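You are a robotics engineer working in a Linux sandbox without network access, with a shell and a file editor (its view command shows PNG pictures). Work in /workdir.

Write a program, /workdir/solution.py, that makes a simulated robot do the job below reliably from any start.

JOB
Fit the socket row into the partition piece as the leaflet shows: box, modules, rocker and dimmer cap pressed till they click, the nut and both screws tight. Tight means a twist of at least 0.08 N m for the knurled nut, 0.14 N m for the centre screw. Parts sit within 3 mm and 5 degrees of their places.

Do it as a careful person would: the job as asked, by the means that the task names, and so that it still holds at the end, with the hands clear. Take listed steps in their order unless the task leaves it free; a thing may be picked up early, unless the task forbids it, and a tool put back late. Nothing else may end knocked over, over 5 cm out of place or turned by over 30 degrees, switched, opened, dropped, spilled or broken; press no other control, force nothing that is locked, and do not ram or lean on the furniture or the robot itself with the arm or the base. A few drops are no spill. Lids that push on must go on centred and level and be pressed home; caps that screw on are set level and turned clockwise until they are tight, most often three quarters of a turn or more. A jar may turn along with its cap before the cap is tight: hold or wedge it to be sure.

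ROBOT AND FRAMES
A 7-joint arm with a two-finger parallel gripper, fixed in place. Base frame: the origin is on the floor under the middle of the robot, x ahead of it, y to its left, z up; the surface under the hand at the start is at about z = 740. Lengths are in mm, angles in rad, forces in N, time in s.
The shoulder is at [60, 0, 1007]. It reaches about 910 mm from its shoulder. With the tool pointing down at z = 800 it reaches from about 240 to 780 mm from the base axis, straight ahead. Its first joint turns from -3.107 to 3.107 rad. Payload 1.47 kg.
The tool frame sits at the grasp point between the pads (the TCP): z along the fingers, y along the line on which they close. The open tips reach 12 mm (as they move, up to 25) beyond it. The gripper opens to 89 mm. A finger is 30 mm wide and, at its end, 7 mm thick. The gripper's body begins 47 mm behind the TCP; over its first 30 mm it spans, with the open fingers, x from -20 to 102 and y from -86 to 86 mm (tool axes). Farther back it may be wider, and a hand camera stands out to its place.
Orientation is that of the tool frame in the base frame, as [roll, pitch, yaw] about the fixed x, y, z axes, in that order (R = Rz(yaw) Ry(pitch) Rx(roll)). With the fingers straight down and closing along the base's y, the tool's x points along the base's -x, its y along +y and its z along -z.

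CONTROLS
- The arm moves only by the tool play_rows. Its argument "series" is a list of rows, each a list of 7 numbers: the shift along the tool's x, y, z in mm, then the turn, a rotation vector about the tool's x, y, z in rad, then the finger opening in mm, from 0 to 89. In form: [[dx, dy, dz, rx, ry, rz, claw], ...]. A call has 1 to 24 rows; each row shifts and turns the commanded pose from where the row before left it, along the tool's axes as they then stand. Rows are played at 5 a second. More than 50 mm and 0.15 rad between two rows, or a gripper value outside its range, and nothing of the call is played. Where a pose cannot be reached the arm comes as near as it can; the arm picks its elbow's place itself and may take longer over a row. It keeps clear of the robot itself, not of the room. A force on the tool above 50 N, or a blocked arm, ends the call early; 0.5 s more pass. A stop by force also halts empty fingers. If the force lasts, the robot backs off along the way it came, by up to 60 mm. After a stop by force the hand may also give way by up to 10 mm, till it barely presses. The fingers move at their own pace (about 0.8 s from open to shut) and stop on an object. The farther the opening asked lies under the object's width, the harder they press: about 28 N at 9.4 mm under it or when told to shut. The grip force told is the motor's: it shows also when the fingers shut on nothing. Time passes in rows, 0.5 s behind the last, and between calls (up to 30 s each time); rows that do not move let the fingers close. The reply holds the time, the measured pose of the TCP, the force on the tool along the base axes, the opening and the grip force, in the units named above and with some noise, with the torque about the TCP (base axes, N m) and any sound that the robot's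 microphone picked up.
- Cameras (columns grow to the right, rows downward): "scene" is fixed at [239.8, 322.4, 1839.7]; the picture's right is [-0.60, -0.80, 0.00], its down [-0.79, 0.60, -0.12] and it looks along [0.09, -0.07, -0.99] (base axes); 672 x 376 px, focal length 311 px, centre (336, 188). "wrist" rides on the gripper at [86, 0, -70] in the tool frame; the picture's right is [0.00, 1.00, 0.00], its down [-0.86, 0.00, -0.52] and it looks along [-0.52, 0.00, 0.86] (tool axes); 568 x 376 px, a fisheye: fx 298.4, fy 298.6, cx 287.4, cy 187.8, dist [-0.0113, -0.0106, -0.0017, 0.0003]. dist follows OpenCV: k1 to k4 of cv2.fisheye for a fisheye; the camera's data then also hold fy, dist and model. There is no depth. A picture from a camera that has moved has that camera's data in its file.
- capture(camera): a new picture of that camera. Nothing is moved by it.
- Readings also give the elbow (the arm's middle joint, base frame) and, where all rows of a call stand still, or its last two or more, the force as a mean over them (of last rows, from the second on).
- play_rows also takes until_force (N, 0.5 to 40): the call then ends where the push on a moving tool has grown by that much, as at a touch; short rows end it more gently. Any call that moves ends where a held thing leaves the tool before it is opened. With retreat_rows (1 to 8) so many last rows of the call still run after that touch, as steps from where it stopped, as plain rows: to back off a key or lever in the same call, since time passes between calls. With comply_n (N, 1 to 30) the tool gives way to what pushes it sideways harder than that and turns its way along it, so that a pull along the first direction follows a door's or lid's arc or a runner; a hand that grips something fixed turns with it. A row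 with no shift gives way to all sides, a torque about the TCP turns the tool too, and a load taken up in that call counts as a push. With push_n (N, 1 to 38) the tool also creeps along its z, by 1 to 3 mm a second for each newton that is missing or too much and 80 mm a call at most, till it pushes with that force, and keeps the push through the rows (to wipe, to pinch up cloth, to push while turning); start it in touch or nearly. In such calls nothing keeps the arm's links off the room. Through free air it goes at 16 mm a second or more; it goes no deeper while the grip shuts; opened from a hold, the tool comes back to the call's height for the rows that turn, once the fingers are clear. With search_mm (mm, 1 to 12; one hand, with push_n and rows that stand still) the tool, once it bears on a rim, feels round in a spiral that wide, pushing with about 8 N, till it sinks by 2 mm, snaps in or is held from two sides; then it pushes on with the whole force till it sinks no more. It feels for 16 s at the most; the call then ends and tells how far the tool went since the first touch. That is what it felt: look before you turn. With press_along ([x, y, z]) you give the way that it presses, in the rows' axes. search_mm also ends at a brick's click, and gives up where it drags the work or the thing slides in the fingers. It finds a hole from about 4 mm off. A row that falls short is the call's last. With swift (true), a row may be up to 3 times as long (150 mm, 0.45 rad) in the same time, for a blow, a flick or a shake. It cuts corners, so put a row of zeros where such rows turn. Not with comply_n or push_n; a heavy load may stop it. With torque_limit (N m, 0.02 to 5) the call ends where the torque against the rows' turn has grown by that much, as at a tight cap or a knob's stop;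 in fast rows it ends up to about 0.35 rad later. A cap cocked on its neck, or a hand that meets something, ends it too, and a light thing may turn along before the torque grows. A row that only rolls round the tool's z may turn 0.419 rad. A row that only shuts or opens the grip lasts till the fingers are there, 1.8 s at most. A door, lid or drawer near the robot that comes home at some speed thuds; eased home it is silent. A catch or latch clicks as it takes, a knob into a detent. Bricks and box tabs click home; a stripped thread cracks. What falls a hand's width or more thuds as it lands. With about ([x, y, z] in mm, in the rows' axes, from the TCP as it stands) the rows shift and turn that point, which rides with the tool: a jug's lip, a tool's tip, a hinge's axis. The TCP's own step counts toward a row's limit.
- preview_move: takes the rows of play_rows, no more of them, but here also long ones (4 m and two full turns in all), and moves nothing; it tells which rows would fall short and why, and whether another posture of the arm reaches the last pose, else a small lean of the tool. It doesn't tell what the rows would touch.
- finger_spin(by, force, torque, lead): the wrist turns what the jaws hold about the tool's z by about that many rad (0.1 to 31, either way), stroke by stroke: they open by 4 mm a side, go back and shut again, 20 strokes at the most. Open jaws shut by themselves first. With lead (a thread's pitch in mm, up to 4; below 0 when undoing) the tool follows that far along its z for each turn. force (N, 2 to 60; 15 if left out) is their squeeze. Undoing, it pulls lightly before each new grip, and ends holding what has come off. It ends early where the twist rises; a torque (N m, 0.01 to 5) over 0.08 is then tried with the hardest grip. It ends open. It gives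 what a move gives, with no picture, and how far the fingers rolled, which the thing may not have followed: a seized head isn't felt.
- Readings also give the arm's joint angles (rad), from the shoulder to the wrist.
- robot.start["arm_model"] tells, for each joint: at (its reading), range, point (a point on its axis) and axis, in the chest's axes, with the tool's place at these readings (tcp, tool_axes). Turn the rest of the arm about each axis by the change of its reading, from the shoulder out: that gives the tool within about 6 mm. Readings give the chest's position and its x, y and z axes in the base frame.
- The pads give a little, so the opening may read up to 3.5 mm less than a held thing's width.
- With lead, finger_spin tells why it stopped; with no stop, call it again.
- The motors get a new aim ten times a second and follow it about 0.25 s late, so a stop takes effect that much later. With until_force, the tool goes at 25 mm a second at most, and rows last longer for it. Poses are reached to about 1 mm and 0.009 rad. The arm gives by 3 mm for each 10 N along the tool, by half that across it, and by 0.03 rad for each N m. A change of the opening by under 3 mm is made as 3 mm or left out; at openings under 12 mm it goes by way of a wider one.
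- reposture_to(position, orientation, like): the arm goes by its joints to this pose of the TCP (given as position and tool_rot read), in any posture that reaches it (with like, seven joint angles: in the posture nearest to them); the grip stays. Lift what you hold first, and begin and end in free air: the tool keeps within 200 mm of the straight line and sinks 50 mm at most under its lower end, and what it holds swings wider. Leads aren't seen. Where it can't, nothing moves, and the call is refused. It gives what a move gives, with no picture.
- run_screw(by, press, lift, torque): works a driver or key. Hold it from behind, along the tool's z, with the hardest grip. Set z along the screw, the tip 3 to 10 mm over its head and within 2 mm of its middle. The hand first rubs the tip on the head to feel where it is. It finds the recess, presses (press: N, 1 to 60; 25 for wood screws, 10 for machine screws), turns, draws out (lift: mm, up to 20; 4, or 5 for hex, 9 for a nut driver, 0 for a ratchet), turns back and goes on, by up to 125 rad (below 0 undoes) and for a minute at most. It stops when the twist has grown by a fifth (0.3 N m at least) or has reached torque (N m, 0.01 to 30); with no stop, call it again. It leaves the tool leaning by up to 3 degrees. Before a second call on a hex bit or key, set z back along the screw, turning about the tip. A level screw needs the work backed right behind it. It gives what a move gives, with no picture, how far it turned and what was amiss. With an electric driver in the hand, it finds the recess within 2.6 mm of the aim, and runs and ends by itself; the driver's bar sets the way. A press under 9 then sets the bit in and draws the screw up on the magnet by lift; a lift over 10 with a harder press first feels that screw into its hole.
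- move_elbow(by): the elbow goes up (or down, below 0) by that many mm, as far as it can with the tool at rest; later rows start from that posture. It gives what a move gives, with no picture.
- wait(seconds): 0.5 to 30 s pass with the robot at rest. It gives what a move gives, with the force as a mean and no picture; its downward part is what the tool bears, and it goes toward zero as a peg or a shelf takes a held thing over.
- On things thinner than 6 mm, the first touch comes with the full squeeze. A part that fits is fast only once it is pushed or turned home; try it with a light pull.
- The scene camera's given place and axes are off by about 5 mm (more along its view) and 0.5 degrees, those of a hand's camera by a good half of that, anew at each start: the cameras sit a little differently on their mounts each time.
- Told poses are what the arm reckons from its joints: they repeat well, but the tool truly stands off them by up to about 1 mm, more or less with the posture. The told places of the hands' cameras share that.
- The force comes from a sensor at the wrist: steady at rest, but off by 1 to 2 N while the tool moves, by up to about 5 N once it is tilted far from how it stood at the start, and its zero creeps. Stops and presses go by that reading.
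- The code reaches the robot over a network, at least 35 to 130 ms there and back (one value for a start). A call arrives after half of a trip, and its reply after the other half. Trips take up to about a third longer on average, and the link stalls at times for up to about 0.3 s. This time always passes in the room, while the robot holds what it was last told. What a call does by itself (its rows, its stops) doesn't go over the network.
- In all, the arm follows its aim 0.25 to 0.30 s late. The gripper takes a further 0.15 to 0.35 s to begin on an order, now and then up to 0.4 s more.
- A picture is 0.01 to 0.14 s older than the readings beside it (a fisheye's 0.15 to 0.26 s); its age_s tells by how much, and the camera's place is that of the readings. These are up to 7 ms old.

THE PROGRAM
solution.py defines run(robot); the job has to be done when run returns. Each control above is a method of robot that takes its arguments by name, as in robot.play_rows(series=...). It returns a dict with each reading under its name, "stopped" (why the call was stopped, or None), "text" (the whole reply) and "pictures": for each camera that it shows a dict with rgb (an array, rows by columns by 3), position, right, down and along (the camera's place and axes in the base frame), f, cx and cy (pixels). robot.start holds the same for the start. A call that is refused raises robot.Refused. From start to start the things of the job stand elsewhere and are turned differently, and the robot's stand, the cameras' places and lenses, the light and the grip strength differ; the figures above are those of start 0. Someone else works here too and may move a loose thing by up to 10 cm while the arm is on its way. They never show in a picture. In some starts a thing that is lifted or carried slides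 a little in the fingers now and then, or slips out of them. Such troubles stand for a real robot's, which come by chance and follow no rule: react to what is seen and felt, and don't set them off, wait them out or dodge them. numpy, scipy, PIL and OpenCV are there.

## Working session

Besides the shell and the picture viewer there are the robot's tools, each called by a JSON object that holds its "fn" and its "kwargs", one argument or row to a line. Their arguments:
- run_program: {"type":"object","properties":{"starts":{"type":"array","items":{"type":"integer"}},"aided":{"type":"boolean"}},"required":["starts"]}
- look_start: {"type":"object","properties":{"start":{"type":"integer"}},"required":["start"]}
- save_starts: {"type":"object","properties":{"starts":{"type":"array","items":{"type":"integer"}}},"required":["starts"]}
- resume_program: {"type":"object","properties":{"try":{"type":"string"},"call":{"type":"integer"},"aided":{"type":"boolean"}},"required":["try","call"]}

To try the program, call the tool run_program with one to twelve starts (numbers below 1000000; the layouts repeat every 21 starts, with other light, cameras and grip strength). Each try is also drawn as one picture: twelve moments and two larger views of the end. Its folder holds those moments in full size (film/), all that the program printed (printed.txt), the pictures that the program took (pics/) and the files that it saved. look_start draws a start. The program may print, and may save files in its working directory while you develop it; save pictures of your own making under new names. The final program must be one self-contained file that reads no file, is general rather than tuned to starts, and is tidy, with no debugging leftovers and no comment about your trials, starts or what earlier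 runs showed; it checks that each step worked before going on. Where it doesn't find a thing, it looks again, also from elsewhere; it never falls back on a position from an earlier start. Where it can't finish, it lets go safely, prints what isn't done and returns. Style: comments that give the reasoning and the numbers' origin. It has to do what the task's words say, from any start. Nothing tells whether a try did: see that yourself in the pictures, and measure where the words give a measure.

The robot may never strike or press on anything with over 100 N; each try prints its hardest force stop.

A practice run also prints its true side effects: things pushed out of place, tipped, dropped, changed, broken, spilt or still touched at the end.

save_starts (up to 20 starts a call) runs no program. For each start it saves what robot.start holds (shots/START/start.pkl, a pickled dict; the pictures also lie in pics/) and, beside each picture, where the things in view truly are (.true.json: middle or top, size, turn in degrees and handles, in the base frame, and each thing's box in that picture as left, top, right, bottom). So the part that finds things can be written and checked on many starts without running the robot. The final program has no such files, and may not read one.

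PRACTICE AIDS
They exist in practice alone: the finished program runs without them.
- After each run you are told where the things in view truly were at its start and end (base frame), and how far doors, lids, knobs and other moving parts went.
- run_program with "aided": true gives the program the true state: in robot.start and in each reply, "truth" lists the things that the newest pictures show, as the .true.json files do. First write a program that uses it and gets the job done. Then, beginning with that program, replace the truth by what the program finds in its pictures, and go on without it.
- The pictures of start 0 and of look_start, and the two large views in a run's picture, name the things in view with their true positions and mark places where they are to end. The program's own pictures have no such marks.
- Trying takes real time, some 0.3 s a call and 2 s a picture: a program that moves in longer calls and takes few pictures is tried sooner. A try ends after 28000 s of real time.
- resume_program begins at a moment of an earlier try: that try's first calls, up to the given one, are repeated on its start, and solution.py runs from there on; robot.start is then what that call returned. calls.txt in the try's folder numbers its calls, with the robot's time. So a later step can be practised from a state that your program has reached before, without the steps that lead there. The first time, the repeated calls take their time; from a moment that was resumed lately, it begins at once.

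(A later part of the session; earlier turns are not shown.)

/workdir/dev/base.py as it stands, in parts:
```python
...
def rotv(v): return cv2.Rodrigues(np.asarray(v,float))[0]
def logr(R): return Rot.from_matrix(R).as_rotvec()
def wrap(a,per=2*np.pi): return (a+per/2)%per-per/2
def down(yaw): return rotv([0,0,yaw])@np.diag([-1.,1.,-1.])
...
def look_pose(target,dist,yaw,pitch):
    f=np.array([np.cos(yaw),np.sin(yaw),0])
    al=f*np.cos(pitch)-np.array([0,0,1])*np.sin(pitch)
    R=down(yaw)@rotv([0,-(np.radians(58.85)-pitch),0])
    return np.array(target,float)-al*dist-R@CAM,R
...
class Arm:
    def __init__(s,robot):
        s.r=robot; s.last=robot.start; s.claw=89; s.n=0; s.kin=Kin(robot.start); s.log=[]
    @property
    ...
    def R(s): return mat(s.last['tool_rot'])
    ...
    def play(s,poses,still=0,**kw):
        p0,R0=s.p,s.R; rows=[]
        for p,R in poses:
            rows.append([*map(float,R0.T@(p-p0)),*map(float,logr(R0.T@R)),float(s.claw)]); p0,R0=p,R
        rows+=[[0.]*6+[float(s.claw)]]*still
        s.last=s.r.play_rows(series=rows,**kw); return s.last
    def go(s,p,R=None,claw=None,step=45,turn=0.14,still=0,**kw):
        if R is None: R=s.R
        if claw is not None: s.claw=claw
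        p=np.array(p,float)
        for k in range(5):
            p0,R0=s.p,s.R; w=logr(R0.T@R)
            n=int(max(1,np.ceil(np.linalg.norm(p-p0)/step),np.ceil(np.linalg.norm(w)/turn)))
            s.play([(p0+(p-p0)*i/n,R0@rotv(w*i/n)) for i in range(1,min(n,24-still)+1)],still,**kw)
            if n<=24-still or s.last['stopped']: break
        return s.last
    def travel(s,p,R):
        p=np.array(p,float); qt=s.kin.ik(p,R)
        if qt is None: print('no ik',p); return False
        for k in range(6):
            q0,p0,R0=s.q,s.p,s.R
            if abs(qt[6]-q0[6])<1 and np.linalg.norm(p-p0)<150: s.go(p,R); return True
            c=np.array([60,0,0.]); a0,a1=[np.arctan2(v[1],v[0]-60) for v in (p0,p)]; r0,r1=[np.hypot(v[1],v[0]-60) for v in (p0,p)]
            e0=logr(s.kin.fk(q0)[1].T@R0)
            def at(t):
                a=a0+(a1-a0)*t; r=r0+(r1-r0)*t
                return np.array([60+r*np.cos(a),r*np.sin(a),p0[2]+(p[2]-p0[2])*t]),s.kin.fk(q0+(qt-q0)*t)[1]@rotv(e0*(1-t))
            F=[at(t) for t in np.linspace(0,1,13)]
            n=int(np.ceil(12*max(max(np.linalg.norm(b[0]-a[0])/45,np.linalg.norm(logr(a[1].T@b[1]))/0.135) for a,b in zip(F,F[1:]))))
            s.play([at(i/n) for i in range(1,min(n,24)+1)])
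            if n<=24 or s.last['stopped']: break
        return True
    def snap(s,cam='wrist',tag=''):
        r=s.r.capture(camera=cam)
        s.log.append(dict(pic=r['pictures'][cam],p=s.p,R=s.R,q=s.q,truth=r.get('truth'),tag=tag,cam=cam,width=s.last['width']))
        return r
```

{"fn": "run_program", "kwargs": {
  "starts": [11,12,13,14,15,16,17,18,19],
  "aided": true
}}

```text
start 11: the program ran to its end; ended at 36 s after 32 calls; force stops 0; side effects: none; picture: runs/011_start11/film.png
truly, at the start (base frame, mm): four-way frame middle [257.0, 497.0, 746.0], turned 47.0 degrees; socket cover middle [85.0, 456.0, 747.0], turned 126.0 degrees; data cover middle [196.0, 618.0, 747.0], turned -50.0 degrees; dimmer cover middle [116.0, 541.0, 744.0], turned -60.0 degrees; cavity box middle [303.0, 243.0, 765.0], turned -50.0 degrees; power module middle [529.0, 115.0, 759.0], turned 52.0 degrees; data module middle [556.0, -3.0, 759.0], turned -25.0 degrees; switch module middle [590.0, 194.0, 759.0], turned 40.0 degrees; dimmer module middle [498.0, 270.0, 770.0], turned 47.0 degrees; switch rocker middle [274.0, 672.0, 747.0], turned -147.0 degrees; knurled nut middle [714.0, 123.0, 744.0], turned -155.0 degrees; dimmer cap middle [710.0, 286.0, 751.0], turned -127.0 degrees; centre screw middle [423.0, 92.0, 744.0], turned -60.0 degrees
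truly, at the end (base frame, mm): four-way frame middle [257.0, 497.0, 746.0], turned 47.0 degrees; socket cover middle [85.0, 456.0, 747.0], turned 126.0 degrees; data cover middle [196.0, 618.0, 747.0], turned -50.0 degrees; dimmer cover middle [116.0, 541.0, 744.0], turned -60.0 degrees; cavity box middle [303.0, 243.0, 765.0], turned -50.0 degrees; power module middle [529.0, 115.0, 759.0], turned 52.0 degrees; data module middle [556.0, -3.0, 759.0], turned -25.0 degrees; switch module middle [590.0, 194.0, 759.0], turned 40.0 degrees; dimmer module middle [498.0, 270.0, 770.0], turned 47.0 degrees; switch rocker middle [274.0, 672.0, 747.0], turned -147.0 degrees; knurled nut middle [714.0, 123.0, 744.0], turned -155.0 degrees; dimmer cap middle [710.0, 286.0, 751.0], turned -127.0 degrees; electric cross screwdriver middle [188.0, 724.0, 899.0], turned 45.0 degrees; cross screwdriver middle [49.0, 589.0, 755.0], turned 52.0 degrees; tool block middle [188.0, 725.0, 775.0], turned 45.0 degrees; blank module middle [-27.0, 621.0, 779.0], turned -45.0 degrees
truly, parts that move: way bar (green end pushed in: it drives in; red: o slides from -5 (shut) to 5 (open) mm: 5 at the start, 5 to 5 on the way, 5 at the end; electric cross screwdriver shaft turns from 0 (shut) to 360 (open) degrees: -0 at the start, -0 to -0 on the way, -0 at the end

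start 12: the program ran to its end; ended at 35 s after 32 calls; force stops 0; side effects: none; picture: runs/011_start12/film.png
truly, at the start (base frame, mm): four-way frame middle [252.0, 493.0, 746.0], turned 50.0 degrees; socket cover middle [92.0, 476.0, 747.0], turned 50.0 degrees; data cover middle [221.0, 626.0, 747.0], turned -55.0 degrees; dimmer cover middle [144.0, 566.0, 744.0], turned -39.0 degrees; cavity box middle [350.0, 212.0, 765.0], turned -38.0 degrees; power module middle [531.0, 94.0, 759.0], turned 65.0 degrees; data module middle [565.0, -21.0, 759.0], turned -56.0 degrees; switch module middle [664.0, 78.0, 759.0], turned 39.0 degrees; dimmer module middle [462.0, 28.0, 770.0], turned -43.0 degrees; switch rocker middle [332.0, 750.0, 747.0], turned -64.0 degrees; knurled nut middle [362.0, 407.0, 744.0], turned 74.0 degrees; dimmer cap middle [639.0, 234.0, 751.0], turned 36.0 degrees
truly, at the end (base frame, mm): four-way frame middle [252.0, 493.0, 746.0], turned 50.0 degrees; socket cover middle [92.0, 476.0, 747.0], turned 50.0 degrees; data cover middle [221.0, 626.0, 747.0], turned -55.0 degrees; dimmer cover middle [144.0, 566.0, 744.0], turned -39.0 degrees; cavity box middle [350.0, 212.0, 765.0], turned -38.0 degrees; power module middle [531.0, 94.0, 759.0], turned 65.0 degrees; data module middle [565.0, -21.0, 759.0], turned -56.0 degrees; switch module middle [664.0, 78.0, 759.0], turned 39.0 degrees; dimmer module middle [462.0, 28.0, 770.0], turned -43.0 degrees; switch rocker middle [332.0, 750.0, 747.0], turned -64.0 degrees; knurled nut middle [362.0, 407.0, 744.0], turned 74.0 degrees; dimmer cap middle [639.0, 234.0, 751.0], turned 36.0 degrees; centre screw middle [539.0, 392.0, 744.0], turned 122.0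 degrees; socket row leaflet middle [577.0, 586.0, 873.0], turned -47.0 degrees; electric cross screwdriver middle [188.0, 724.0, 899.0], turned 45.0 degrees; cross screwdriver middle [66.0, 587.0, 755.0], turned 45.0 degrees
truly, parts that move: way bar (green end pushed in: it drives in; red: o slides from -5 (shut) to 5 (open) mm: 5 at the start, 5 to 5 on the way, 5 at the end; electric cross screwdriver shaft turns from 0 (shut) to 360 (open) degrees: -0 at the start, -0 to -0 on the way, -0 at the end

start 13: the program ran to its end; ended at 36 s after 33 calls; force stops 0; side effects: none; picture: runs/011_start13/film.png
truly, at the start (base frame, mm): four-way frame middle [282.0, 533.0, 746.0], turned 39.0 degrees; socket cover middle [86.0, 506.0, 747.0], turned 164.0 degrees; data cover middle [273.0, 674.0, 747.0], turned -55.0 degrees; dimmer cover middle [190.0, 604.0, 744.0], turned -42.0 degrees; cavity box middle [357.0, 249.0, 765.0], turned -41.0 degrees; power module middle [621.0, 150.0, 759.0], turned -103.0 degrees; data module middle [613.0, -7.0, 759.0], turned -52.0 degrees; switch module middle [807.0, 259.0, 759.0], turned -24.0 degrees; dimmer module middle [541.0, 60.0, 770.0], turned -59.0 degrees; switch rocker middle [515.0, 524.0, 747.0], turned -169.0 degrees; knurled nut middle [649.0, 284.0, 744.0], turned -112.0 degrees; dimmer cap middle [500.0, 358.0, 751.0], turned -160.0 degrees; socket row leaflet middle [693.0, 576.0, 873.0], turned -44.0 degrees
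truly, at the end (base frame, mm): four-way frame middle [282.0, 533.0, 746.0], turned 39.0 degrees; socket cover middle [86.0, 506.0, 747.0], turned 164.0 degrees; data cover middle [273.0, 674.0, 747.0], turned -55.0 degrees; dimmer cover middle [190.0, 604.0, 744.0], turned -42.0 degrees; cavity box middle [357.0, 249.0, 765.0], turned -41.0 degrees; power module middle [621.0, 150.0, 759.0], turned -103.0 degrees; data module middle [613.0, -7.0, 759.0], turned -52.0 degrees; switch module middle [807.0, 259.0, 759.0], turned -24.0 degrees; dimmer module middle [541.0, 60.0, 770.0], turned -59.0 degrees; switch rocker middle [515.0, 524.0, 747.0], turned -169.0 degrees; knurled nut middle [649.0, 284.0, 744.0], turned -112.0 degrees; dimmer cap middle [500.0, 358.0, 751.0], turned -160.0 degrees; electric cross screwdriver middle [223.0, 759.0, 899.0], turned 45.0 degrees; cross screwdriver middle [69.0, 628.0, 755.0], turned 48.0 degrees; tool block middle [223.0, 760.0, 775.0], turned 45.0 degrees; socket row leaflet middle [693.0, 576.0, 873.0], turned -44.0 degrees
truly, parts that move: way bar (green end pushed in: it drives in; red: o slides from -5 (shut) to 5 (open) mm: 5 at the start, 5 to 5 on the way, 5 at the end; electric cross screwdriver shaft turns from 0 (shut) to 360 (open) degrees: -0 at the start, -0 to -0 on the way, -0 at the end

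start 14: the program ran to its end; ended at 41 s after 32 calls; force stops 0; side effects: none; picture: runs/011_start14/film.png
truly, at the start (base frame, mm): four-way frame middle [460.0, 185.0, 746.0], turned 0.0 degrees; socket cover middle [351.0, 66.0, 747.0], turned -102.0 degrees; data cover middle [486.0, 289.0, 747.0], turned -83.0 degrees; dimmer cover middle [392.0, 311.0, 744.0], turned 152.0 degrees; cavity box middle [355.0, -132.0, 765.0], turned 78.0 degrees; power module middle [479.0, -289.0, 759.0], turned 88.0 degrees; data module middle [337.0, -418.0, 759.0], turned 159.0 degrees; switch module middle [602.0, -291.0, 759.0], turned -62.0 degrees; dimmer module middle [447.0, -388.0, 770.0], turned -11.0 degrees; switch rocker middle [784.0, 219.0, 747.0], turned -165.0 degrees; knurled nut middle [686.0, -304.0, 744.0], turned 126.0 degrees; dimmer cap middle [626.0, -18.0, 751.0], turned 55.0 degrees; centre screw middle [554.0, -404.0, 744.0], turned 38.0 degrees
truly, at the end (base frame, mm): four-way frame middle [460.0, 185.0, 746.0], turned 0.0 degrees; socket cover middle [351.0, 66.0, 747.0], turned -102.0 degrees; data cover middle [486.0, 289.0, 747.0], turned -83.0 degrees; dimmer cover middle [392.0, 311.0, 744.0], turned 152.0 degrees; cavity box middle [355.0, -132.0, 765.0], turned 78.0 degrees; power module middle [479.0, -289.0, 759.0], turned 88.0 degrees; data module middle [337.0, -418.0, 759.0], turned 159.0 degrees; switch module middle [602.0, -291.0, 759.0], turned -62.0 degrees; dimmer module middle [447.0, -388.0, 770.0], turned -11.0 degrees; switch rocker middle [784.0, 219.0, 747.0], turned -165.0 degrees; dimmer cap middle [626.0, -18.0, 751.0], turned 55.0 degrees; socket row leaflet middle [823.0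, -121.0, 873.0], turned -90.0 degrees; electric cross screwdriver middle [595.0, 379.0, 899.0], turned 0.0 degrees; tool block middle [595.0, 380.0, 775.0], turned 0.0 degrees; cross screwdriver middle [398.0, 394.0, 755.0], turned 1.0 degrees
truly, parts that move: way bar (green end pushed in: it drives in; red: o slides from -5 (shut) to 5 (open) mm: 5 at the start, 5 to 5 on the way, 5 at the end

start 15: the program ran to its end; ended at 42 s after 33 calls; force stops 0; side effects: none; picture: runs/011_start15/film.png
truly, at the start (base frame, mm): four-way frame middle [324.0, 431.0, 746.0], turned 43.0 degrees; socket cover middle [183.0, 456.0, 747.0], turned 151.0 degrees; data cover middle [379.0, 640.0, 747.0], turned -13.0 degrees; dimmer cover middle [260.0, 540.0, 744.0], turned -13.0 degrees; cavity box middle [417.0, 203.0, 765.0], turned -47.0 degrees; power module middle [689.0, 87.0, 759.0], turned -66.0 degrees; data module middle [645.0, -48.0, 759.0], turned -137.0 degrees; switch module middle [853.0, 184.0, 759.0], turned -158.0 degrees; dimmer module middle [573.0, 39.0, 770.0], turned -88.0 degrees; switch rocker middle [466.0, 571.0, 747.0], turned -134.0 degrees; knurled nut middle [772.0, 284.0, 744.0], turned 20.0 degrees; dimmer cap middle [655.0, 385.0, 751.0], turned -24.0 degrees; electric cross screwdriver middle [294.0, 689.0, 899.0], turned 45.0 degrees; way bar (green end pushed in: it drives in; red: o middle [298.0, 685.0, 848.0], slid to 5.0 (shut -5.0, open 5.0); cross screwdriver middle [166.0, 551.0, 755.0], turned 44.0 degrees; electric cross screwdriver shaft middle [294.0, 689.0, 795.0], turned to -0.0 degrees (shut 0.0, open 360.0)
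truly, at the end (base frame, mm): four-way frame middle [324.0, 431.0, 746.0], turned 43.0 degrees; socket cover middle [183.0, 456.0, 747.0], turned 151.0 degrees; data cover middle [379.0, 640.0, 747.0], turned -13.0 degrees; dimmer cover middle [260.0, 540.0, 744.0], turned -13.0 degrees; cavity box middle [417.0, 203.0, 765.0], turned -47.0 degrees; power module middle [689.0, 87.0, 759.0], turned -66.0 degrees; data module middle [645.0, -48.0, 759.0], turned -137.0 degrees; switch module middle [853.0, 184.0, 759.0], turned -158.0 degrees; dimmer module middle [573.0, 39.0, 770.0], turned -88.0 degrees; switch rocker middle [466.0, 571.0, 747.0], turned -134.0 degrees; knurled nut middle [772.0, 284.0, 744.0], turned 20.0 degrees; dimmer cap middle [655.0, 385.0, 751.0], turned -24.0 degrees; electric cross screwdriver middle [294.0, 689.0, 899.0], turned 45.0 degrees; cross screwdriver middle [166.0, 551.0, 755.0], turned 44.0 degrees; tool block middle [294.0, 689.0, 775.0], turned 45.0 degrees; blank module middle [79.0, 585.0, 779.0], turned -45.0 degrees
truly, parts that move: way bar (green end pushed in: it drives in; red: o slides from -5 (shut) to 5 (open) mm: 5 at the start, 5 to 5 on the way, 5 at the end; electric cross screwdriver shaft turns from 0 (shut) to 360 (open) degrees: -0 at the start, -0 to -0 on the way, -0 at the end

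start 16: the program ran to its end; ended at 41 s after 33 calls; force stops 0; side effects: none; picture: runs/011_start16/film.png
truly, at the start (base frame, mm): four-way frame middle [441.0, 223.0, 746.0], turned 5.0 degrees; socket cover middle [364.0, 337.0, 747.0], turned -93.0 degrees; data cover middle [581.0, 331.0, 747.0], turned -91.0 degrees; dimmer cover middle [750.0, 300.0, 744.0], turned -30.0 degrees; cavity box middle [340.0, -48.0, 765.0], turned -84.0 degrees; power module middle [529.0, -239.0, 759.0], turned -83.0 degrees; data module middle [341.0, -353.0, 759.0], turned 49.0 degrees; switch module middle [493.0, -384.0, 759.0], turned -86.0 degrees; dimmer module middle [345.0, -247.0, 770.0], turned -91.0 degrees; switch rocker middle [612.0, 22.0, 747.0], turned 121.0 degrees; knurled nut middle [653.0, -374.0, 744.0], turned -106.0 degrees; dimmer cap middle [622.0, -244.0, 751.0], turned 13.0 degrees; electric cross screwdriver middle [595.0, 429.0, 899.0], turned 0.0 degrees; way bar (green end pushed in: it drives in; red: o middle [595.0, 424.0, 848.0], slid to 5.0 (shut -5.0, open 5.0); cross screwdriver middle [395.0, 419.0, 755.0], turned -11.0 degrees; blank module middle [370.0, 508.0, 779.0], turned -90.0 degrees
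truly, at the end (base frame, mm): four-way frame middle [441.0, 223.0, 746.0], turned 5.0 degrees; socket cover middle [364.0, 337.0, 747.0], turned -93.0 degrees; data cover middle [581.0, 331.0, 747.0], turned -91.0 degrees; dimmer cover middle [750.0, 300.0, 744.0], turned -30.0 degrees; cavity box middle [340.0, -48.0, 765.0], turned -84.0 degrees; power module middle [529.0, -239.0, 759.0], turned -83.0 degrees; data module middle [341.0, -353.0, 759.0], turned 49.0 degrees; switch module middle [493.0, -384.0, 759.0], turned -86.0 degrees; dimmer module middle [345.0, -247.0, 770.0], turned -91.0 degrees; switch rocker middle [612.0, 22.0, 747.0], turned 121.0 degrees; knurled nut middle [653.0, -374.0, 744.0], turned -106.0 degrees; dimmer cap middle [622.0, -244.0, 751.0], turned 13.0 degrees; centre screw middle [489.0, 53.0, 744.0], turned 1.0 degrees; socket row leaflet middle [773.0, -18.0, 873.0], turned -87.0 degrees; electric cross screwdriver middle [595.0, 429.0, 899.0], turned 0.0 degrees; way bar (green end pushed in: it drives in; red: o middle [595.0, 424.0, 848.0], slid to 5.0 (shut -5.0, open 5.0)
truly, parts that move: way bar (green end pushed in: it drives in; red: o slides from -5 (shut) to 5 (open) mm: 5 at the start, 5 to 5 on the way, 5 at the end

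start 17: the program ran to its end; ended at 38 s after 32 calls; force stops 0; side effects: none; picture: runs/011_start17/film.png
truly, at the start (base frame, mm): four-way frame middle [236.0, 515.0, 746.0], turned 44.0 degrees; socket cover middle [52.0, 493.0, 747.0], turned 130.0 degrees; data cover middle [279.0, 695.0, 747.0], turned -60.0 degrees; dimmer cover middle [135.0, 544.0, 744.0], turned -23.0 degrees; cavity box middle [277.0, 243.0, 765.0], turned -43.0 degrees; power module middle [554.0, 113.0, 759.0], turned -36.0 degrees; data module middle [559.0, -42.0, 759.0], turned 7.0 degrees; switch module middle [649.0, 61.0, 759.0], turned -123.0 degrees; dimmer module middle [822.0, 276.0, 770.0], turned -64.0 degrees; switch rocker middle [393.0, 719.0, 747.0], turned -74.0 degrees; knurled nut middle [729.0, 114.0, 744.0], turned -137.0 degrees; dimmer cap middle [629.0, 259.0, 751.0], turned -120.0 degrees; centre screw middle [441.0, 119.0, 744.0], turned 8.0 degrees
truly, at the end (base frame, mm): four-way frame middle [236.0, 515.0, 746.0], turned 44.0 degrees; socket cover middle [52.0, 493.0, 747.0], turned 130.0 degrees; data cover middle [279.0, 695.0, 747.0], turned -60.0 degrees; dimmer cover middle [135.0, 544.0, 744.0], turned -23.0 degrees; cavity box middle [277.0, 243.0, 765.0], turned -43.0 degrees; power module middle [554.0, 113.0, 759.0], turned -36.0 degrees; data module middle [559.0, -42.0, 759.0], turned 7.0 degrees; switch module middle [649.0, 61.0, 759.0], turned -123.0 degrees; dimmer module middle [822.0, 276.0, 770.0], turned -64.0 degrees; switch rocker middle [393.0, 719.0, 747.0], turned -74.0 degrees; knurled nut middle [729.0, 114.0, 744.0], turned -137.0 degrees; dimmer cap middle [629.0, 259.0, 751.0],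 turned -120.0 degrees; centre screw middle [494.0, 457.0, 744.0], turned 92.0 degrees; electric cross screwdriver middle [188.0, 724.0, 899.0], turned 45.0 degrees; cross screwdriver middle [44.0, 603.0, 755.0], turned 49.0 degrees; tool block middle [188.0, 725.0, 775.0], turned 45.0 degrees
truly, parts that move: way bar (green end pushed in: it drives in; red: o slides from -5 (shut) to 5 (open) mm: 5 at the start, 5 to 5 on the way, 5 at the end

start 18: the program ran to its end; ended at 37 s after 32 calls; force stops 0; side effects: none; picture: runs/011_start18/film.png
truly, at the start (base frame, mm): four-way frame middle [527.0, -194.0, 746.0], turned -46.0 degrees; socket cover middle [493.0, -22.0, 747.0], turned 159.0 degrees; data cover middle [658.0, -175.0, 747.0], turned -150.0 degrees; dimmer cover middle [590.0, -117.0, 744.0], turned 21.0 degrees; cavity box middle [235.0, -262.0, 765.0], turned -132.0 degrees; power module middle [101.0, -585.0, 759.0], turned 94.0 degrees; data module middle [307.0, -743.0, 759.0], turned 125.0 degrees; switch module middle [1.0, -513.0, 759.0], turned -72.0 degrees; dimmer module middle [113.0, -450.0, 770.0], turned -141.0 degrees; switch rocker middle [785.0, -262.0, 747.0], turned 137.0 degrees; knurled nut middle [51.0, -643.0, 744.0], turned -37.0 degrees; dimmer cap middle [341.0, -569.0, 751.0], turned -29.0 degrees; centre screw middle [341.0, -355.0, 744.0], turned -137.0 degrees; centre screw middle [272.0, -590.0, 744.0], turned -10.0 degrees; socket row leaflet middle [623.0, -532.0, 873.0], turned -129.0 degrees
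truly, at the end (base frame, mm): four-way frame middle [527.0, -194.0, 746.0], turned -46.0 degrees; socket cover middle [493.0, -22.0, 747.0], turned 159.0 degrees; data cover middle [658.0, -175.0, 747.0], turned -150.0 degrees; dimmer cover middle [590.0, -117.0, 744.0], turned 21.0 degrees; cavity box middle [235.0, -262.0, 765.0], turned -132.0 degrees; power module middle [101.0, -585.0, 759.0], turned 94.0 degrees; data module middle [307.0, -743.0, 759.0], turned 125.0 degrees; switch module middle [1.0, -513.0, 759.0], turned -72.0 degrees; dimmer module middle [113.0, -450.0, 770.0], turned -141.0 degrees; switch rocker middle [785.0, -262.0, 747.0], turned 137.0 degrees; dimmer cap middle [341.0, -569.0, 751.0], turned -29.0 degrees; centre screw middle [341.0, -355.0, 744.0], turned -137.0 degrees; electric cross screwdriver middle [724.0, -117.0, 899.0], turned -45.0 degrees; socket row leaflet middle [623.0, -532.0, 873.0], turned -129.0 degrees; tool block middle [725.0, -116.0, 775.0], turned -45.0 degrees; cross screwdriver middle [601.0, 23.0, 755.0], turned -44.0 degrees
truly, parts that move: way bar (green end pushed in: it drives in; red: o slides from -5 (shut) to 5 (open) mm: 5 at the start, 5 to 5 on the way, 5 at the end

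start 19: the program ran to its end; ended at 41 s after 33 calls; force stops 0; side effects: none; picture: runs/011_start19/film.png
truly, at the start (base frame, mm): four-way frame middle [318.0, 514.0, 746.0], turned 40.0 degrees; socket cover middle [143.0, 486.0, 747.0], turned -51.0 degrees; data cover middle [236.0, 577.0, 747.0], turned -45.0 degrees; dimmer cover middle [424.0, 732.0, 744.0], turned 59.0 degrees; cavity box middle [428.0, 209.0, 765.0], turned -51.0 degrees; power module middle [822.0, 143.0, 759.0], turned -91.0 degrees; data module middle [674.0, 199.0, 759.0], turned 142.0 degrees; switch module middle [733.0, 54.0, 759.0], turned 42.0 degrees; dimmer module middle [609.0, 68.0, 770.0], turned 41.0 degrees; switch rocker middle [467.0, 655.0, 747.0], turned -24.0 degrees; knurled nut middle [652.0, -53.0, 744.0], turned 130.0 degrees; dimmer cap middle [543.0, 2.0, 751.0], turned -105.0 degrees; electric cross screwdriver middle [259.0, 724.0, 899.0], turned 45.0 degrees; way bar (green end pushed in: it drives in; red: o middle [262.0, 721.0, 848.0], slid to 5.0 (shut -5.0, open 5.0); cross screwdriver middle [131.0, 593.0, 755.0], turned 33.0 degrees; electric cross screwdriver shaft middle [258.0, 725.0, 795.0], turned to -0.0 degrees (shut 0.0, open 360.0)
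truly, at the end (base frame, mm): four-way frame middle [318.0, 514.0, 746.0], turned 40.0 degrees; socket cover middle [143.0, 486.0, 747.0], turned -51.0 degrees; data cover middle [236.0, 577.0, 747.0], turned -45.0 degrees; dimmer cover middle [424.0, 732.0, 744.0], turned 59.0 degrees; cavity box middle [428.0, 209.0, 765.0], turned -51.0 degrees; power module middle [822.0, 143.0, 759.0], turned -91.0 degrees; data module middle [674.0, 199.0, 759.0], turned 142.0 degrees; switch module middle [733.0, 54.0, 759.0], turned 42.0 degrees; dimmer module middle [609.0, 68.0, 770.0], turned 41.0 degrees; switch rocker middle [467.0, 655.0, 747.0], turned -24.0 degrees; knurled nut middle [652.0, -53.0, 744.0], turned 130.0 degrees; dimmer cap middle [543.0, 2.0, 751.0], turned -105.0 degrees; centre screw middle [541.0, 477.0, 744.0], turned 48.0 degrees; socket row leaflet middle [738.0, 489.0, 873.0], turned -37.0 degrees; electric cross screwdriver middle [259.0, 724.0, 899.0], turned 45.0 degrees; cross screwdriver middle [131.0, 593.0, 755.0], turned 33.0 degrees
truly, parts that move: way bar (green end pushed in: it drives in; red: o slides from -5 (shut) to 5 (open) mm: 5 at the start, 5 to 5 on the way, 5 at the end; electric cross screwdriver shaft turns from 0 (shut) to 360 (open) degrees: -0 at the start, -0 to -0 on the way, -0 at the end
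```

```bash
cd /workdir
cat > dev/vis.py <<'E'
import numpy as np, cv2, pickle, glob, sys
sys.path.insert(0,'/workdir'); sys.path.insert(0,'/workdir/dev')
from base import *
def survey(s):
    f=[x for x in glob.glob('/workdir/runs/0*_start%d/log.pkl'%s) if x.split('/')[3][:3] in('009','010','011')][0]
    return pickle.load(open(f,'rb'))
def truth_of(L):
    D={};S=[]
    for e in L['log']:
        for t in e['truth']:
            if t['name']=='centre screw':
                if not any(np.allclose(t['centre'],u['centre'],atol=3) for u in S): S.append(t)
            else: D[t['name']]=t
    return D,S
class V:
    def __init__(s,pic,mount=np.zeros(6)):
        s.pic=pic; s.rgb=pic['rgb']
        s.C0=Rot.from_matrix(np.array([pic['right'],pic['down'],pic['along']]).T).as_matrix(); s.o0=np.array(pic['position'])
        s.set(mount)
    def set(s,m):
        s.o=s.o0+s.C0@m[:3]; s.C=s.C0@rotv(m[3:6])
    def proj(s,P):
        p=s.pic; X=(np.asarray(P)-s.o)@s.C
        if 'dist' not in p: return X[...,:2]/X[...,2:]*p['f']+[p['cx'],p['cy']]
        r=np.hypot(X[...,0],X[...,1])+1e-9; t=np.arctan2(r,X[...,2]); k=p['dist']; t2=t*t
        d=t*(1+t2*(k[0]+t2*(k[1]+t2*(k[2]+t2*k[3]))))/r
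        return np.stack([p['f']*d*X[...,0]+p['cx'],p['fy']*d*X[...,1]+p['cy']],-1)
    def ray(s,uv):
        p=s.pic; uv=np.asarray(uv,float); x=(uv[...,0]-p['cx'])/p['f']; y=(uv[...,1]-p['cy'])/p['fy']
        d=np.hypot(x,y)+1e-12; t=d.copy(); k=p['dist']
        for i in range(6): t2=t*t; t=d/(1+t2*(k[0]+t2*(k[1]+t2*(k[2]+t2*k[3]))))
        return np.stack([x/d*np.sin(t),y/d*np.sin(t),np.cos(t)],-1)@s.C.T
    def warp(s,P,img=None):
        uv=s.proj(P).astype(np.float32)
        return cv2.remap(s.rgb if img is None else img,uv[...,0],uv[...,1],cv2.INTER_CUBIC),uv
E
cat > dev/ba.py <<'E'
from vis import *
from scipy.optimize import least_squares
def matches(Vs):
    sift=cv2.SIFT_create(contrastThreshold=0.015); F=[]
    for v in Vs:
        g=cv2.resize(cv2.cvtColor(v.rgb,cv2.COLOR_RGB2GRAY),None,fx=2,fy=2,interpolation=cv2.INTER_CUBIC)
        k,d=sift.detectAndCompute(g,None); F.append((np.array([x.pt for x in k])/2-0.25-0.125,d))
    M=[]
    for i in range(len(Vs)):
        for j in range(i):
            m=[a for a,b in cv2.BFMatcher().knnMatch(F[i][1],F[j][1],k=2) if a.distance<0.7*b.distance]
            if len(m)<8: continue
            a=F[i][0][[x.queryIdx for x in m]]; b=F[j][0][[x.trainIdx for x in m]]
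            ok=np.abs(epi(Vs[i],Vs[j],a,b))<8
            ok&=np.linalg.norm(a-b,axis=1)>5
            if ok.sum()>8: M.append((i,j,a[ok],b[ok]))
    return M
def epi(u,v,a,b):
    ra,rb=u.ray(a),v.ray(b); t=v.o-u.o
    return 298*np.einsum('ij,ij->i',np.cross(t,ra),rb)/np.sqrt((np.cross(t,ra)**2).sum(1)+(np.cross(t,rb)**2).sum(1))
if __name__=='__main__':
  np.set_printoptions(precision=3,suppress=True,linewidth=200)
  for s in map(int,sys.argv[1:]):
    L=survey(s); Vs=[V(dict(e['pic'])) for e in L['log'] if e['cam']=='wrist']
    M=matches(Vs)
    for intr in (0,1):
        def res(x):
            for v in Vs:
                v.set(x[:6]*[1,1,1,.001,.001,.001])
                if intr: v.pic['f']=298.4+x[6]; v.pic['fy']=298.6+x[6]
            return np.r_[np.concatenate([epi(Vs[i],Vs[j],a,b) for i,j,a,b in M]),x[:6]/10]
        r=least_squares(res,np.zeros(6+intr),loss='soft_l1',f_scale=0.3)
        print(s,len(r.fun),np.median(np.abs(res(r.x*0))),np.median(np.abs(r.fun)),r.x)
E
cd dev; python3 ba.py 0 1 2 3 6 9; python3 -c "
from vis import *
for s in range(20):
    L=survey(s); D,S=truth_of(L); b=L['b']; R=rotv([0,0,-b]); t=R@D['electric cross screwdriver']['centre']
    print(s,round(np.degrees(b)),t[:2].round(),[((R@u['centre']-t)[:2].round().tolist(),round(u['yaw']-np.degrees(b))) for u in S])
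"
```

```text
0 2341 0.4004538626690642 0.17060601621024518 [ 1.7   -1.313 -4.279  0.281  0.046  0.318]
0 2341 0.4004538626690642 0.16879893330833765 [ 1.661 -1.259 -4.585  0.446  0.152  0.316  0.183]
1 3860 0.3039889346135695 0.16782898353758852 [-0.017 -1.944 -2.402 -3.418  1.966  0.676]
1 3860 0.3039889346135695 0.16789852112876072 [-0.018 -1.951 -2.351 -3.435  1.971  0.672 -0.026]
2 2240 0.5565194929754598 0.23785045615631784 [-0.1    0.045  0.041  1.482 -3.426 -0.687]
2 2240 0.5565194929754598 0.23780604669718552 [-0.15   0.213 -0.818  1.867 -3.299 -0.708  0.421]
3 2428 0.4790541879095863 0.215992632451861 [ 1.314  0.85   1.13   0.676 -1.883  2.866]
3 2428 0.4790541879095863 0.21830923757802148 [ 1.322  0.889  0.861  0.784 -1.904  2.867  0.14 ]
6 2569 0.5003260672457078 0.2099471224174059 [ 0.462 -0.962 -4.689 -1.282 -2.138  0.323]
6 2569 0.5003260672457078 0.21096359429894673 [ 0.455 -0.939 -4.838 -1.228 -2.123  0.321  0.074]
9 3660 0.3808502612729895 0.2031818155212472 [ 0.962 -0.826  5.67   2.002  1.452  0.403]
9 3660 0.3808502612729895 0.2068231719721253 [ 0.929 -0.607  4.673  2.562  1.512  0.423  0.514]
0 45 [695. 329.] [([-90.0, -827.0], 74), ([81.0, -763.0], -187)]
1 0 [595. 429.] [([-306.0, -751.0], 101), ([-20.0, -787.0], 142)]
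2 0 [595. 429.] [([57.0, -622.0], -137), ([-285.0, -718.0], 125)]
3 45 [645. 429.] [([-249.0, -711.0], -52), ([53.0, -549.0], -157)]
4 45 [695. 329.] [([22.0, -501.0], 43), ([-7.0, -621.0], 132)]
5 45 [645. 379.] [([4.0, -564.0], -170), ([-44.0, -786.0], -48)]
6 0 [595. 479.] [([-111.0, -461.0], 135), ([37.0, -395.0], 157)]
7 0 [595. 379.] [([-22.0, -831.0], -67), ([-105.0, -649.0], -144)]
8 -45 [595. 479.] [([-97.0, -479.0], 66), ([64.0, -624.0], 52)]
9 0 [595. 379.] [([43.0, -561.0], 125), ([-99.0, -565.0], 57)]
10 0 [595. 329.] [([-323.0, -563.0], 106), ([-84.0, -689.0], -137)]
11 45 [645. 379.] [([68.0, -624.0], 126), ([-281.0, -613.0], -105)]
12 45 [645. 379.] [([13.0, -483.0], 77), ([44.0, -700.0], -79)]
13 45 [694. 379.] [([28.0, -564.0], 9), ([-285.0, -627.0], -122)]
14 0 [595. 379.] [([-41.0, -783.0], 38), ([23.0, -817.0], -15)]
15 45 [695. 279.] [([-54.0, -815.0], -158), ([23.0, -541.0], -52)]
16 0 [595. 429.] [([99.0, -741.0], 165), ([-106.0, -376.0], 1)]
17 45 [645. 379.] [([28.0, -405.0], 47), ([-249.0, -607.0], -37)]
18 -45 [595. 429.] [([-103.0, -439.0], -92), ([15.0, -654.0], 35)]
19 45 [695. 329.] [([25.0, -374.0], 3), ([-240.0, -791.0], -171)]
```

```bash
cd /workdir/dev; cat >> vis.py <<'E'
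from scipy.optimize import least_squares
def seg(a,b,n):
    a,b=np.array(a,float),np.array(b,float); t=(np.arange(n)[:,None]+0.5)/n*0.9+0.05
    return np.c_[a+(b-a)*t,np.tile((b-a)/np.linalg.norm(b-a),(n,1))]
def rect(l,w,z,cx=0,cy=0,n=12,m=None):
    c=[(cx+i*l/2,cy+j*w/2,z) for i,j in((-1,-1),(1,-1),(1,1),(-1,1))]
    return np.vstack([seg(c[i],c[(i+1)%4],n if i%2==0 or m is None else m) for i in range(4)])
def circ(d,z,cx=0,cy=0,n=24):
    a=np.arange(n)*2*np.pi/n
    return np.c_[cx+d/2*np.cos(a),cy+d/2*np.sin(a),np.full(n,z),-np.sin(a),np.cos(a),np.zeros(n)]
def place(E,x,y,z,yaw):
    R=rotv([0,0,yaw]); return np.c_[E[:,:3]@R.T+[x,y,z],E[:,3:]@R.T]
def find_edges(v,E,reach):
    if not hasattr(v,'f32'): v.f32=cv2.GaussianBlur(v.rgb.astype(np.float32),(0,0),0.6)
    uv=v.proj(E[:,:3]); t=v.proj(E[:,:3]+E[:,3:])-uv; t/=np.linalg.norm(t,axis=1)[:,None]+1e-9
    n=t[:,::-1]*[1,-1]; s=np.arange(-reach-1,reach+1.01,0.25); prof=0
    for k in(-1,0,1):
        q=(uv[:,None]+s[None,:,None]*n[:,None]+k*t[:,None]).astype(np.float32)
        prof=prof+cv2.remap(v.f32,q[...,0],q[...,1],cv2.INTER_CUBIC)/3
    g=np.linalg.norm(prof[:,4:]-prof[:,:-4],axis=2); s=s[2:-2]
    peak=(g[:,1:-1]>=g[:,:-2])&(g[:,1:-1]>g[:,2:])
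    k=np.argmax(peak*np.minimum(g[:,1:-1],40+0.1*g[:,1:-1])*np.exp(-0.5*(s[1:-1]/reach)**2),1)+1; i=np.arange(len(k))
    a,b,c=g[i,k-1],g[i,k],g[i,k+1]
    off=s[k]+0.25*np.clip(0.5*(a-c)/np.minimum(a-2*b+c,-1e-6),-1,1)
    h,w=v.rgb.shape[:2]
    ok=peak[i,k-1]&(b>6)&(uv[:,0]>8)&(uv[:,0]<w-8)&(uv[:,1]>8)&(uv[:,1]<h-8)&~((uv[:,1]>235)&(np.abs(np.abs(uv[:,0]-287)-160)<70))
    return uv+off[:,None]*n,n,ok
def fit(Vs,model,x0,mount=None,reaches=(8,5,3,2,1.5),prior=None):
    x=np.array(x0,float); n=len(x)
    if mount is not None: x=np.r_[x,mount]
    def setm(x):
        if mount is not None:
            for v in Vs: v.set(x[n:]*[1,1,1,.001,.001,.001])
    for reach in reaches:
        setm(x); E=model(x[:n]); F=[find_edges(v,E,reach) for v in Vs]
        def res(x):
            setm(x); E=model(x[:n])
            r=[((v.proj(E[ok,:3])-q[ok])*nn[ok]).sum(1) for v,(q,nn,ok) in zip(Vs,F)]
            return np.concatenate(r+[x[n:]/8,(x[:n]-x0)*1e-3])
        r=least_squares(res,x,loss='cauchy',f_scale=reach/5); x=r.x
    setm(x)
    return x,np.median(np.abs(r.fun)),len(r.fun)
def ortho(v,c,yaw,size,res=1.):
    u,w=np.meshgrid(np.arange(-size[0]/2,size[0]/2,res)+res/2,-(np.arange(-size[1]/2,size[1]/2,res)+res/2))
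    P=np.stack([u,w,0*u],-1)@rotv([0,0,yaw]).T+c
    return v.warp(P)
E
cat > m1.py <<'E'
from vis import *
np.set_printoptions(precision=2,suppress=True,linewidth=200)
out={}
for s in range(20):
    L=survey(s); Vs=[V(e['pic']) for e in L['log'] if e['cam']=='wrist']; D,S=truth_of(L)
    best=None
    acc=0
    for v in Vs[1:3]+Vs[5:7]:
        im,uv=ortho(v,L['o']+[0,0,62],L['b']-np.pi/2,(700,400),1.)
        im=im.astype(float); g=(im[...,1]>1.1*im[...,0])&(im[...,1]>1.03*im[...,2])&(im[...,1]<1.35*im[...,2])&(im[...,1]>70)
        acc=acc+g
    n,lab,st,_=cv2.connectedComponentsWithStats((acc>=2).astype(np.uint8)); k=1+st[1:,4].argmax()
    (cx,cy),(w,h),a=cv2.minAreaRect(np.argwhere(lab==k)[:,::-1].astype(np.float32))
    if w<h: w,h,a=h,w,a+90
    yaw=L['b']-np.pi/2+wrap(-np.radians(a),np.pi); c=L['o']+rotv([0,0,L['b']-np.pi/2])@[cx-350,200-cy,0]
    model=lambda x: place(np.vstack([rect(x[4],x[5],0,n=50,m=20),rect(x[6],x[7],0,n=40,m=10)]),*x[:3],x[3]/100)
    x,e,n=fit(Vs,model,[c[0],c[1],802,yaw*100,350,140,284,69],np.zeros(6))
    out[s]=x
    print(s,x,round(e,2),n,round(np.degrees(x[3]/100-L['b'])+90,1))
    R=rotv([0,0,-x[3]/100])
    for t in list(D.values())+S:
        p=R@(np.array(t['centre'])-x[:3])
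        if abs(p[0])<185 and abs(p[1])<85: print('      ',t['name'],p[:2].round(),round(wrap(t['yaw']-np.degrees(x[3]/100),360)))
pickle.dump(out,open('part.pkl','wb'))
E
python3 m1.py
```

```text
0 [498.09 344.6  801.01 -78.53 340.59 150.71 281.59  67.96   1.75  -1.58  -3.91  -0.17  -0.49   0.44] 0.2 1754 0.0
1 [ 494.63  -10.1   800.76 -157.17  340.03  150.27  282.     68.48   -0.04   -1.75   -1.56   -1.88    1.65    1.75] 0.17 1826 -0.1
       dimmer cap [20.  8.] -40
2 [ 495.97  -10.62  801.55 -157.12  340.31  150.44  282.51   68.12   -1.21   -0.42    0.44    1.02   -1.45   -0.04] 0.19 1807 -0.0
       knurled nut [100.   4.] -150
3 [393.06 377.46 801.4  -78.58 340.2  150.15 282.04  68.32   0.78   0.77   1.44   1.25  -0.92   2.92] 0.19 1835 -0.0
       dimmer cap [-33.  -3.] 163
4 [498.71 343.87 801.7  -78.57 340.42 150.41 282.42  68.09  -0.44   4.73   4.96   3.04   0.69   0.49] 0.18 1766 -0.0
       dimmer cap [-45. -17.] 12
5 [427.73 342.71 800.72 -78.59 341.13 150.88 282.07  67.81  -0.46  -0.47  -0.75   0.2    0.45  -0.59] 0.22 1779 -0.0
       knurled nut [-34.  -7.] 169
6 [ 495.33   39.35  801.87 -157.05  340.41  150.38  282.92   68.13    0.5    -1.84   -4.36   -3.72   -2.18    0.01] 0.17 1832 0.0
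       switch rocker [-81.  -3.] 77
       centre screw [ 21. -11.] -135
7 [ 495.35  -57.61  801.24 -157.31  345.12  150.39  279.49   68.16   -0.18    1.3     1.89    0.36   -2.57   -0.99] 0.21 1780 -0.1
       knurled nut [26.  1.] -109
8 [ 378.04 -322.29  801.38 -235.68  339.86  150.26  281.9    68.26    4.53    4.75   -5.47    2.33   -3.49    4.74] 0.18 1804 -0.0
       centre screw [39.  3.] 156
9 [ 494.59  -60.14  801.26 -157.1   340.15  150.17  282.3    68.35    0.68   -1.59    6.57    0.46    2.2    -0.16] 0.19 1789 -0.0
       dimmer cap [-3. 10.] -72
       centre screw [126.   1.] 147
10 [ 494.49 -111.24  800.88 -157.12  339.94  150.3   282.1    68.17    0.19    1.69    1.65    0.37   -2.63   -3.07] 0.19 1745 -0.0
11 [425.07 344.97 801.42 -78.59 346.6  150.34 275.97  68.16   1.2    0.87  -2.39  -6.14   0.56   1.  ] 0.2 1820 -0.0
       dimmer module [105.  -1.] 92
12 [427.87 344.17 799.33 -78.56 340.88 150.58 281.82  68.08   0.11   3.48   6.54   1.92   2.66   2.73] 0.2 1789 -0.0
       knurled nut [-91.  -2.] 119
13 [462.19 380.11 800.52 -78.44 340.13 150.2  282.44  68.36   2.06  -5.07  -0.54  -4.33   3.38  -1.48] 0.18 1863 0.1
       dimmer cap [42. 11.] -115
14 [ 496.28  -60.51  801.46 -157.05  340.31  150.53  281.35   67.64    1.4     0.36   -0.58    0.62   -1.33    2.2 ] 0.23 1724 0.0
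15 [534.28 307.98 801.24 -78.61 340.34 150.32 281.97  68.11   1.07   0.47  -0.72   1.65  -4.53  -5.63] 0.18 1840 -0.0
16 [ 495.94   -9.34  801.44 -157.11  340.51  150.35  281.88   68.14    1.17    1.51    3.22   -1.5     2.09    2.59] 0.18 1825 -0.0
       centre screw [-62.  -7.] 91
17 [426.62 342.43 801.31 -78.52 340.27 150.55 281.61  67.91   2.19  -1.5   -4.29  -0.34  -4.52  -3.5 ] 0.18 1857 0.0
18 [ 344.25 -356.54  801.75 -235.54  340.67  150.39  282.83   67.85   -0.87    0.81    6.96   -1.37   -4.57    0.26] 0.18 1735 0.0
       centre screw [ 1. -3.] -2
19 [499.73 342.58 800.24 -78.56 341.02 150.39 281.5   68.2    1.48   1.32  -2.31   2.52   1.28  -1.06] 0.2 1811 -0.0
```

```bash
cd /workdir; python3 - <<'E'
import re
s=open('dev/base.py').read()
s=s.replace("s.n=0; s.kin","s.n=0; s.cp,s.cR=s.p,s.R; s.kin")
s=s.replace("p0,R0=s.p,s.R; rows=[]","p0,R0=s.cp,s.cR; rows=[]")
s=s.replace("s.last=s.r.play_rows(series=rows,**kw); return s.last","""s.last=s.r.play_rows(series=rows,**kw); s.cp,s.cR=p0,R0
        if s.last['stopped'] or np.linalg.norm(s.p-p0)>4: s.cp=s.p
        if np.linalg.norm(logr(s.R.T@R0))>0.03: s.cR=s.R
        return s.last""")
s=s.replace("if R is None: R=s.R","if R is None: R=s.cR").replace("p0,R0=s.p,s.R; w=","p0,R0=s.cp,s.cR; w=").replace("q0,p0,R0=s.q,s.p,s.R","q0,p0,R0=s.q,s.cp,s.cR")
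s+="def ext(w): return 25.3-55+np.sqrt(55**2-(w/2-9.5)**2)\n"
open('dev/base.py','w').write(s)
E
cat dev/base.py > solution.py; cat >> solution.py <<'E'
def run(robot):
    a=Arm(robot); np.set_printoptions(precision=1,suppress=True,linewidth=200)
    T={t['name']:t for t in robot.start['truth']}
    c=np.array([495,-110,801.])
    a.travel(c+[0,0,150],down(np.pi))
    for n,dist in (('socket cover',140),('dimmer cover',140),('data cover',140),('switch rocker',140),('dimmer module',150),('knurled nut',130),('cavity box',160),('power module',150),('four-way frame',150),('holder',140)):
        t=np.array(T[n]['centre']) if n in T else np.array([540,-410,750.])
        for yaw,pit in ((np.pi,80),(np.pi/2,59),(np.pi*1.5,59)):
            if n=='data cover' or n=='dimmer cover' or n=='switch rocker': yaw=np.pi*1.5 if pit==59 else yaw
            p,R=look_pose(t,dist,yaw,np.radians(pit)); p[2]=max(p[2],825)
            a.go(a.cp*[1,1,0]+[0,0,1020]); a.travel(p*[1,1,0]+[0,0,1020],R); a.go(p,R,still=2,until_force=None) if 0 else a.go(p,R,still=2); a.snap(tag=n)
    a.go(a.cp*[1,1,0]+[0,0,1020])
    for yaw,pit,z in ((np.pi/2,35,860),(np.pi/2,45,930),(np.pi/4,30,850)):
        p,R=look_pose([595,330,z],220,yaw,np.radians(pit)); a.travel(p,R); a.play([],2); a.snap(tag='driver')
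    a.go(a.cp*[1,1,0]+[0,0,1020]); a.travel(c+[0,0,150],down(np.pi))
    pickle.dump(dict(log=a.log),open('log.pkl','wb'))
    def probe(name,R,start,d,depths,w):
        a.travel(start+[0,0,80],R); a.go(start+[0,0,60],R,claw=w,still=5)
        for dep in depths:
            p=start+[0,0,ext(w)-dep]
            r=a.go(p,R,until_force=4,step=5)
            if r['stopped']: print(name,'blocked at depth',801-a.p[2]+ext(w)); break
            r=a.go(p+np.array(d)*45,R,until_force=3,step=2)
            print(name,w,'depth',dep,'pos',a.p-c,r['stopped'] is not None)
            a.go(p,R)
        a.go(start+[0,0,60],R)
    probe('y',down(np.pi),c+[0,95,0],[0,1,0],(5,15,25,35,45,52,58),12)
    probe('x-',down(np.pi),c,[-1,0,0],(5,25,45,58),12)
    probe('x+',down(np.pi),c,[1,0,0],(5,25,45,58),12)
    probe('across',down(np.pi/2),c,[1,0,0],(5,25,45,52,58),0)
E
```

```text
(no output)
```

{"fn": "run_program", "kwargs": {
  "starts": [10],
  "aided": true
}}

```text
start 10: the program ran to its end; ended at 360 s after 203 calls; force stops 0; side effects: none; picture: runs/012_start10/film.png
truly, at the start (base frame, mm): four-way frame middle [453.0, 127.0, 746.0], turned -2.0 degrees; socket cover middle [322.0, 221.0, 747.0], turned 102.0 degrees; data cover middle [551.0, 238.0, 747.0], turned -102.0 degrees; dimmer cover middle [418.0, 247.0, 744.0], turned -87.0 degrees; cavity box middle [355.0, -136.0, 765.0], turned -87.0 degrees; power module middle [395.0, -350.0, 759.0], turned 32.0 degrees; data module middle [317.0, -460.0, 759.0], turned -98.0 degrees; switch module middle [425.0, -489.0, 759.0], turned -104.0 degrees; dimmer module middle [662.0, -453.0, 770.0], turned -43.0 degrees; switch rocker middle [666.0, 162.0, 747.0], turned 110.0 degrees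; knurled nut middle [509.0, -477.0, 744.0], turned 117.0 degrees; dimmer cap middle [617.0, -158.0, 751.0], turned 140.0 degrees; centre screw middle [272.0, -234.0, 744.0], turned 106.0 degrees; electric cross screwdriver middle [595.0, 329.0, 899.0], turned 0.0 degrees; way bar (green end pushed in: it drives in; red: o middle [595.0, 324.0, 848.0], slid to 5.0 (shut -5.0, open 5.0); cross screwdriver middle [393.0, 312.0, 755.0], turned 1.0 degrees
truly, at the end (base frame, mm): four-way frame middle [453.0, 127.0, 746.0], turned -2.0 degrees; socket cover middle [322.0, 221.0, 747.0], turned 102.0 degrees; data cover middle [551.0, 238.0, 747.0], turned -102.0 degrees; dimmer cover middle [418.0, 247.0, 744.0], turned -87.0 degrees; cavity box middle [355.0, -136.0, 765.0], turned -87.0 degrees; power module middle [395.0, -350.0, 759.0], turned 32.0 degrees; data module middle [317.0, -460.0, 759.0], turned -98.0 degrees; switch module middle [425.0, -489.0, 759.0], turned -104.0 degrees; dimmer module middle [662.0, -453.0, 770.0], turned -43.0 degrees; switch rocker middle [666.0, 162.0, 747.0], turned 110.0 degrees; knurled nut middle [509.0, -477.0, 744.0], turned 117.0 degrees; dimmer cap middle [617.0, -158.0, 751.0], turned 140.0 degrees; centre screw middle [272.0, -234.0, 744.0], turned 106.0 degrees; socket row leaflet middle [785.0, -146.0, 873.0], turned -95.0 degrees; cross screwdriver middle [393.0, 312.0, 755.0], turned 1.0 degrees
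truly, parts that move: way bar (green end pushed in: it drives in; red: o slides from -5 (shut) to 5 (open) mm: 5 at the start, 5 to 5 on the way, 5 at the end; electric cross screwdriver shaft turns from 0 (shut) to 360 (open) degrees: -0 at the start, -0 to -0 on the way, -0 at the end
no ik [ 662.  -444.4 1020. ]
no ik [ 662.  -461.6 1020. ]
y 12 depth 5 pos [  2.7 130.2  20.4] True
y 12 depth 15 pos [ -0.3 120.5  10.2] True
y 12 depth 25 pos [ -0.1 120.4   0.9] True
y 12 depth 35 pos [  0.1 120.4 -10.1] True
y 12 depth 45 pos [  0.3 115.6 -19.4] True
y 12 depth 52 pos [  0.4 108.7 -26.3] True
y 12 depth 58 pos [ -0.2  95.9 -33.1] True
x- 12 depth 5 pos [-19.2  -0.9  18.5] True
x- 12 depth 25 pos [-18.9  -0.3   0.7] True
x- 12 depth 45 pos [-17.9  -0.2 -19.3] True
x- 12 depth 58 pos [-20.3   0.3 -33.1] True
x+ 12 depth 5 pos [18.8 -0.3 20. ] True
x+ 12 depth 25 pos [18.9  0.4  0.8] True
x+ 12 depth 45 pos [ 18.7  -0.4 -19.8] True
x+ 12 depth 58 pos [ 20.1   0.6 -32.9] True
across 0 depth 5 pos [27.2 -1.  19.3] True
across 0 depth 25 pos [20.7  0.4 -0.3] True
across 0 depth 45 pos [ 16.3   0.2 -20.1] True
across 0 depth 52 pos [  8.9  -0.2 -27.5] True
across blocked at depth 55.57333292312744
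```

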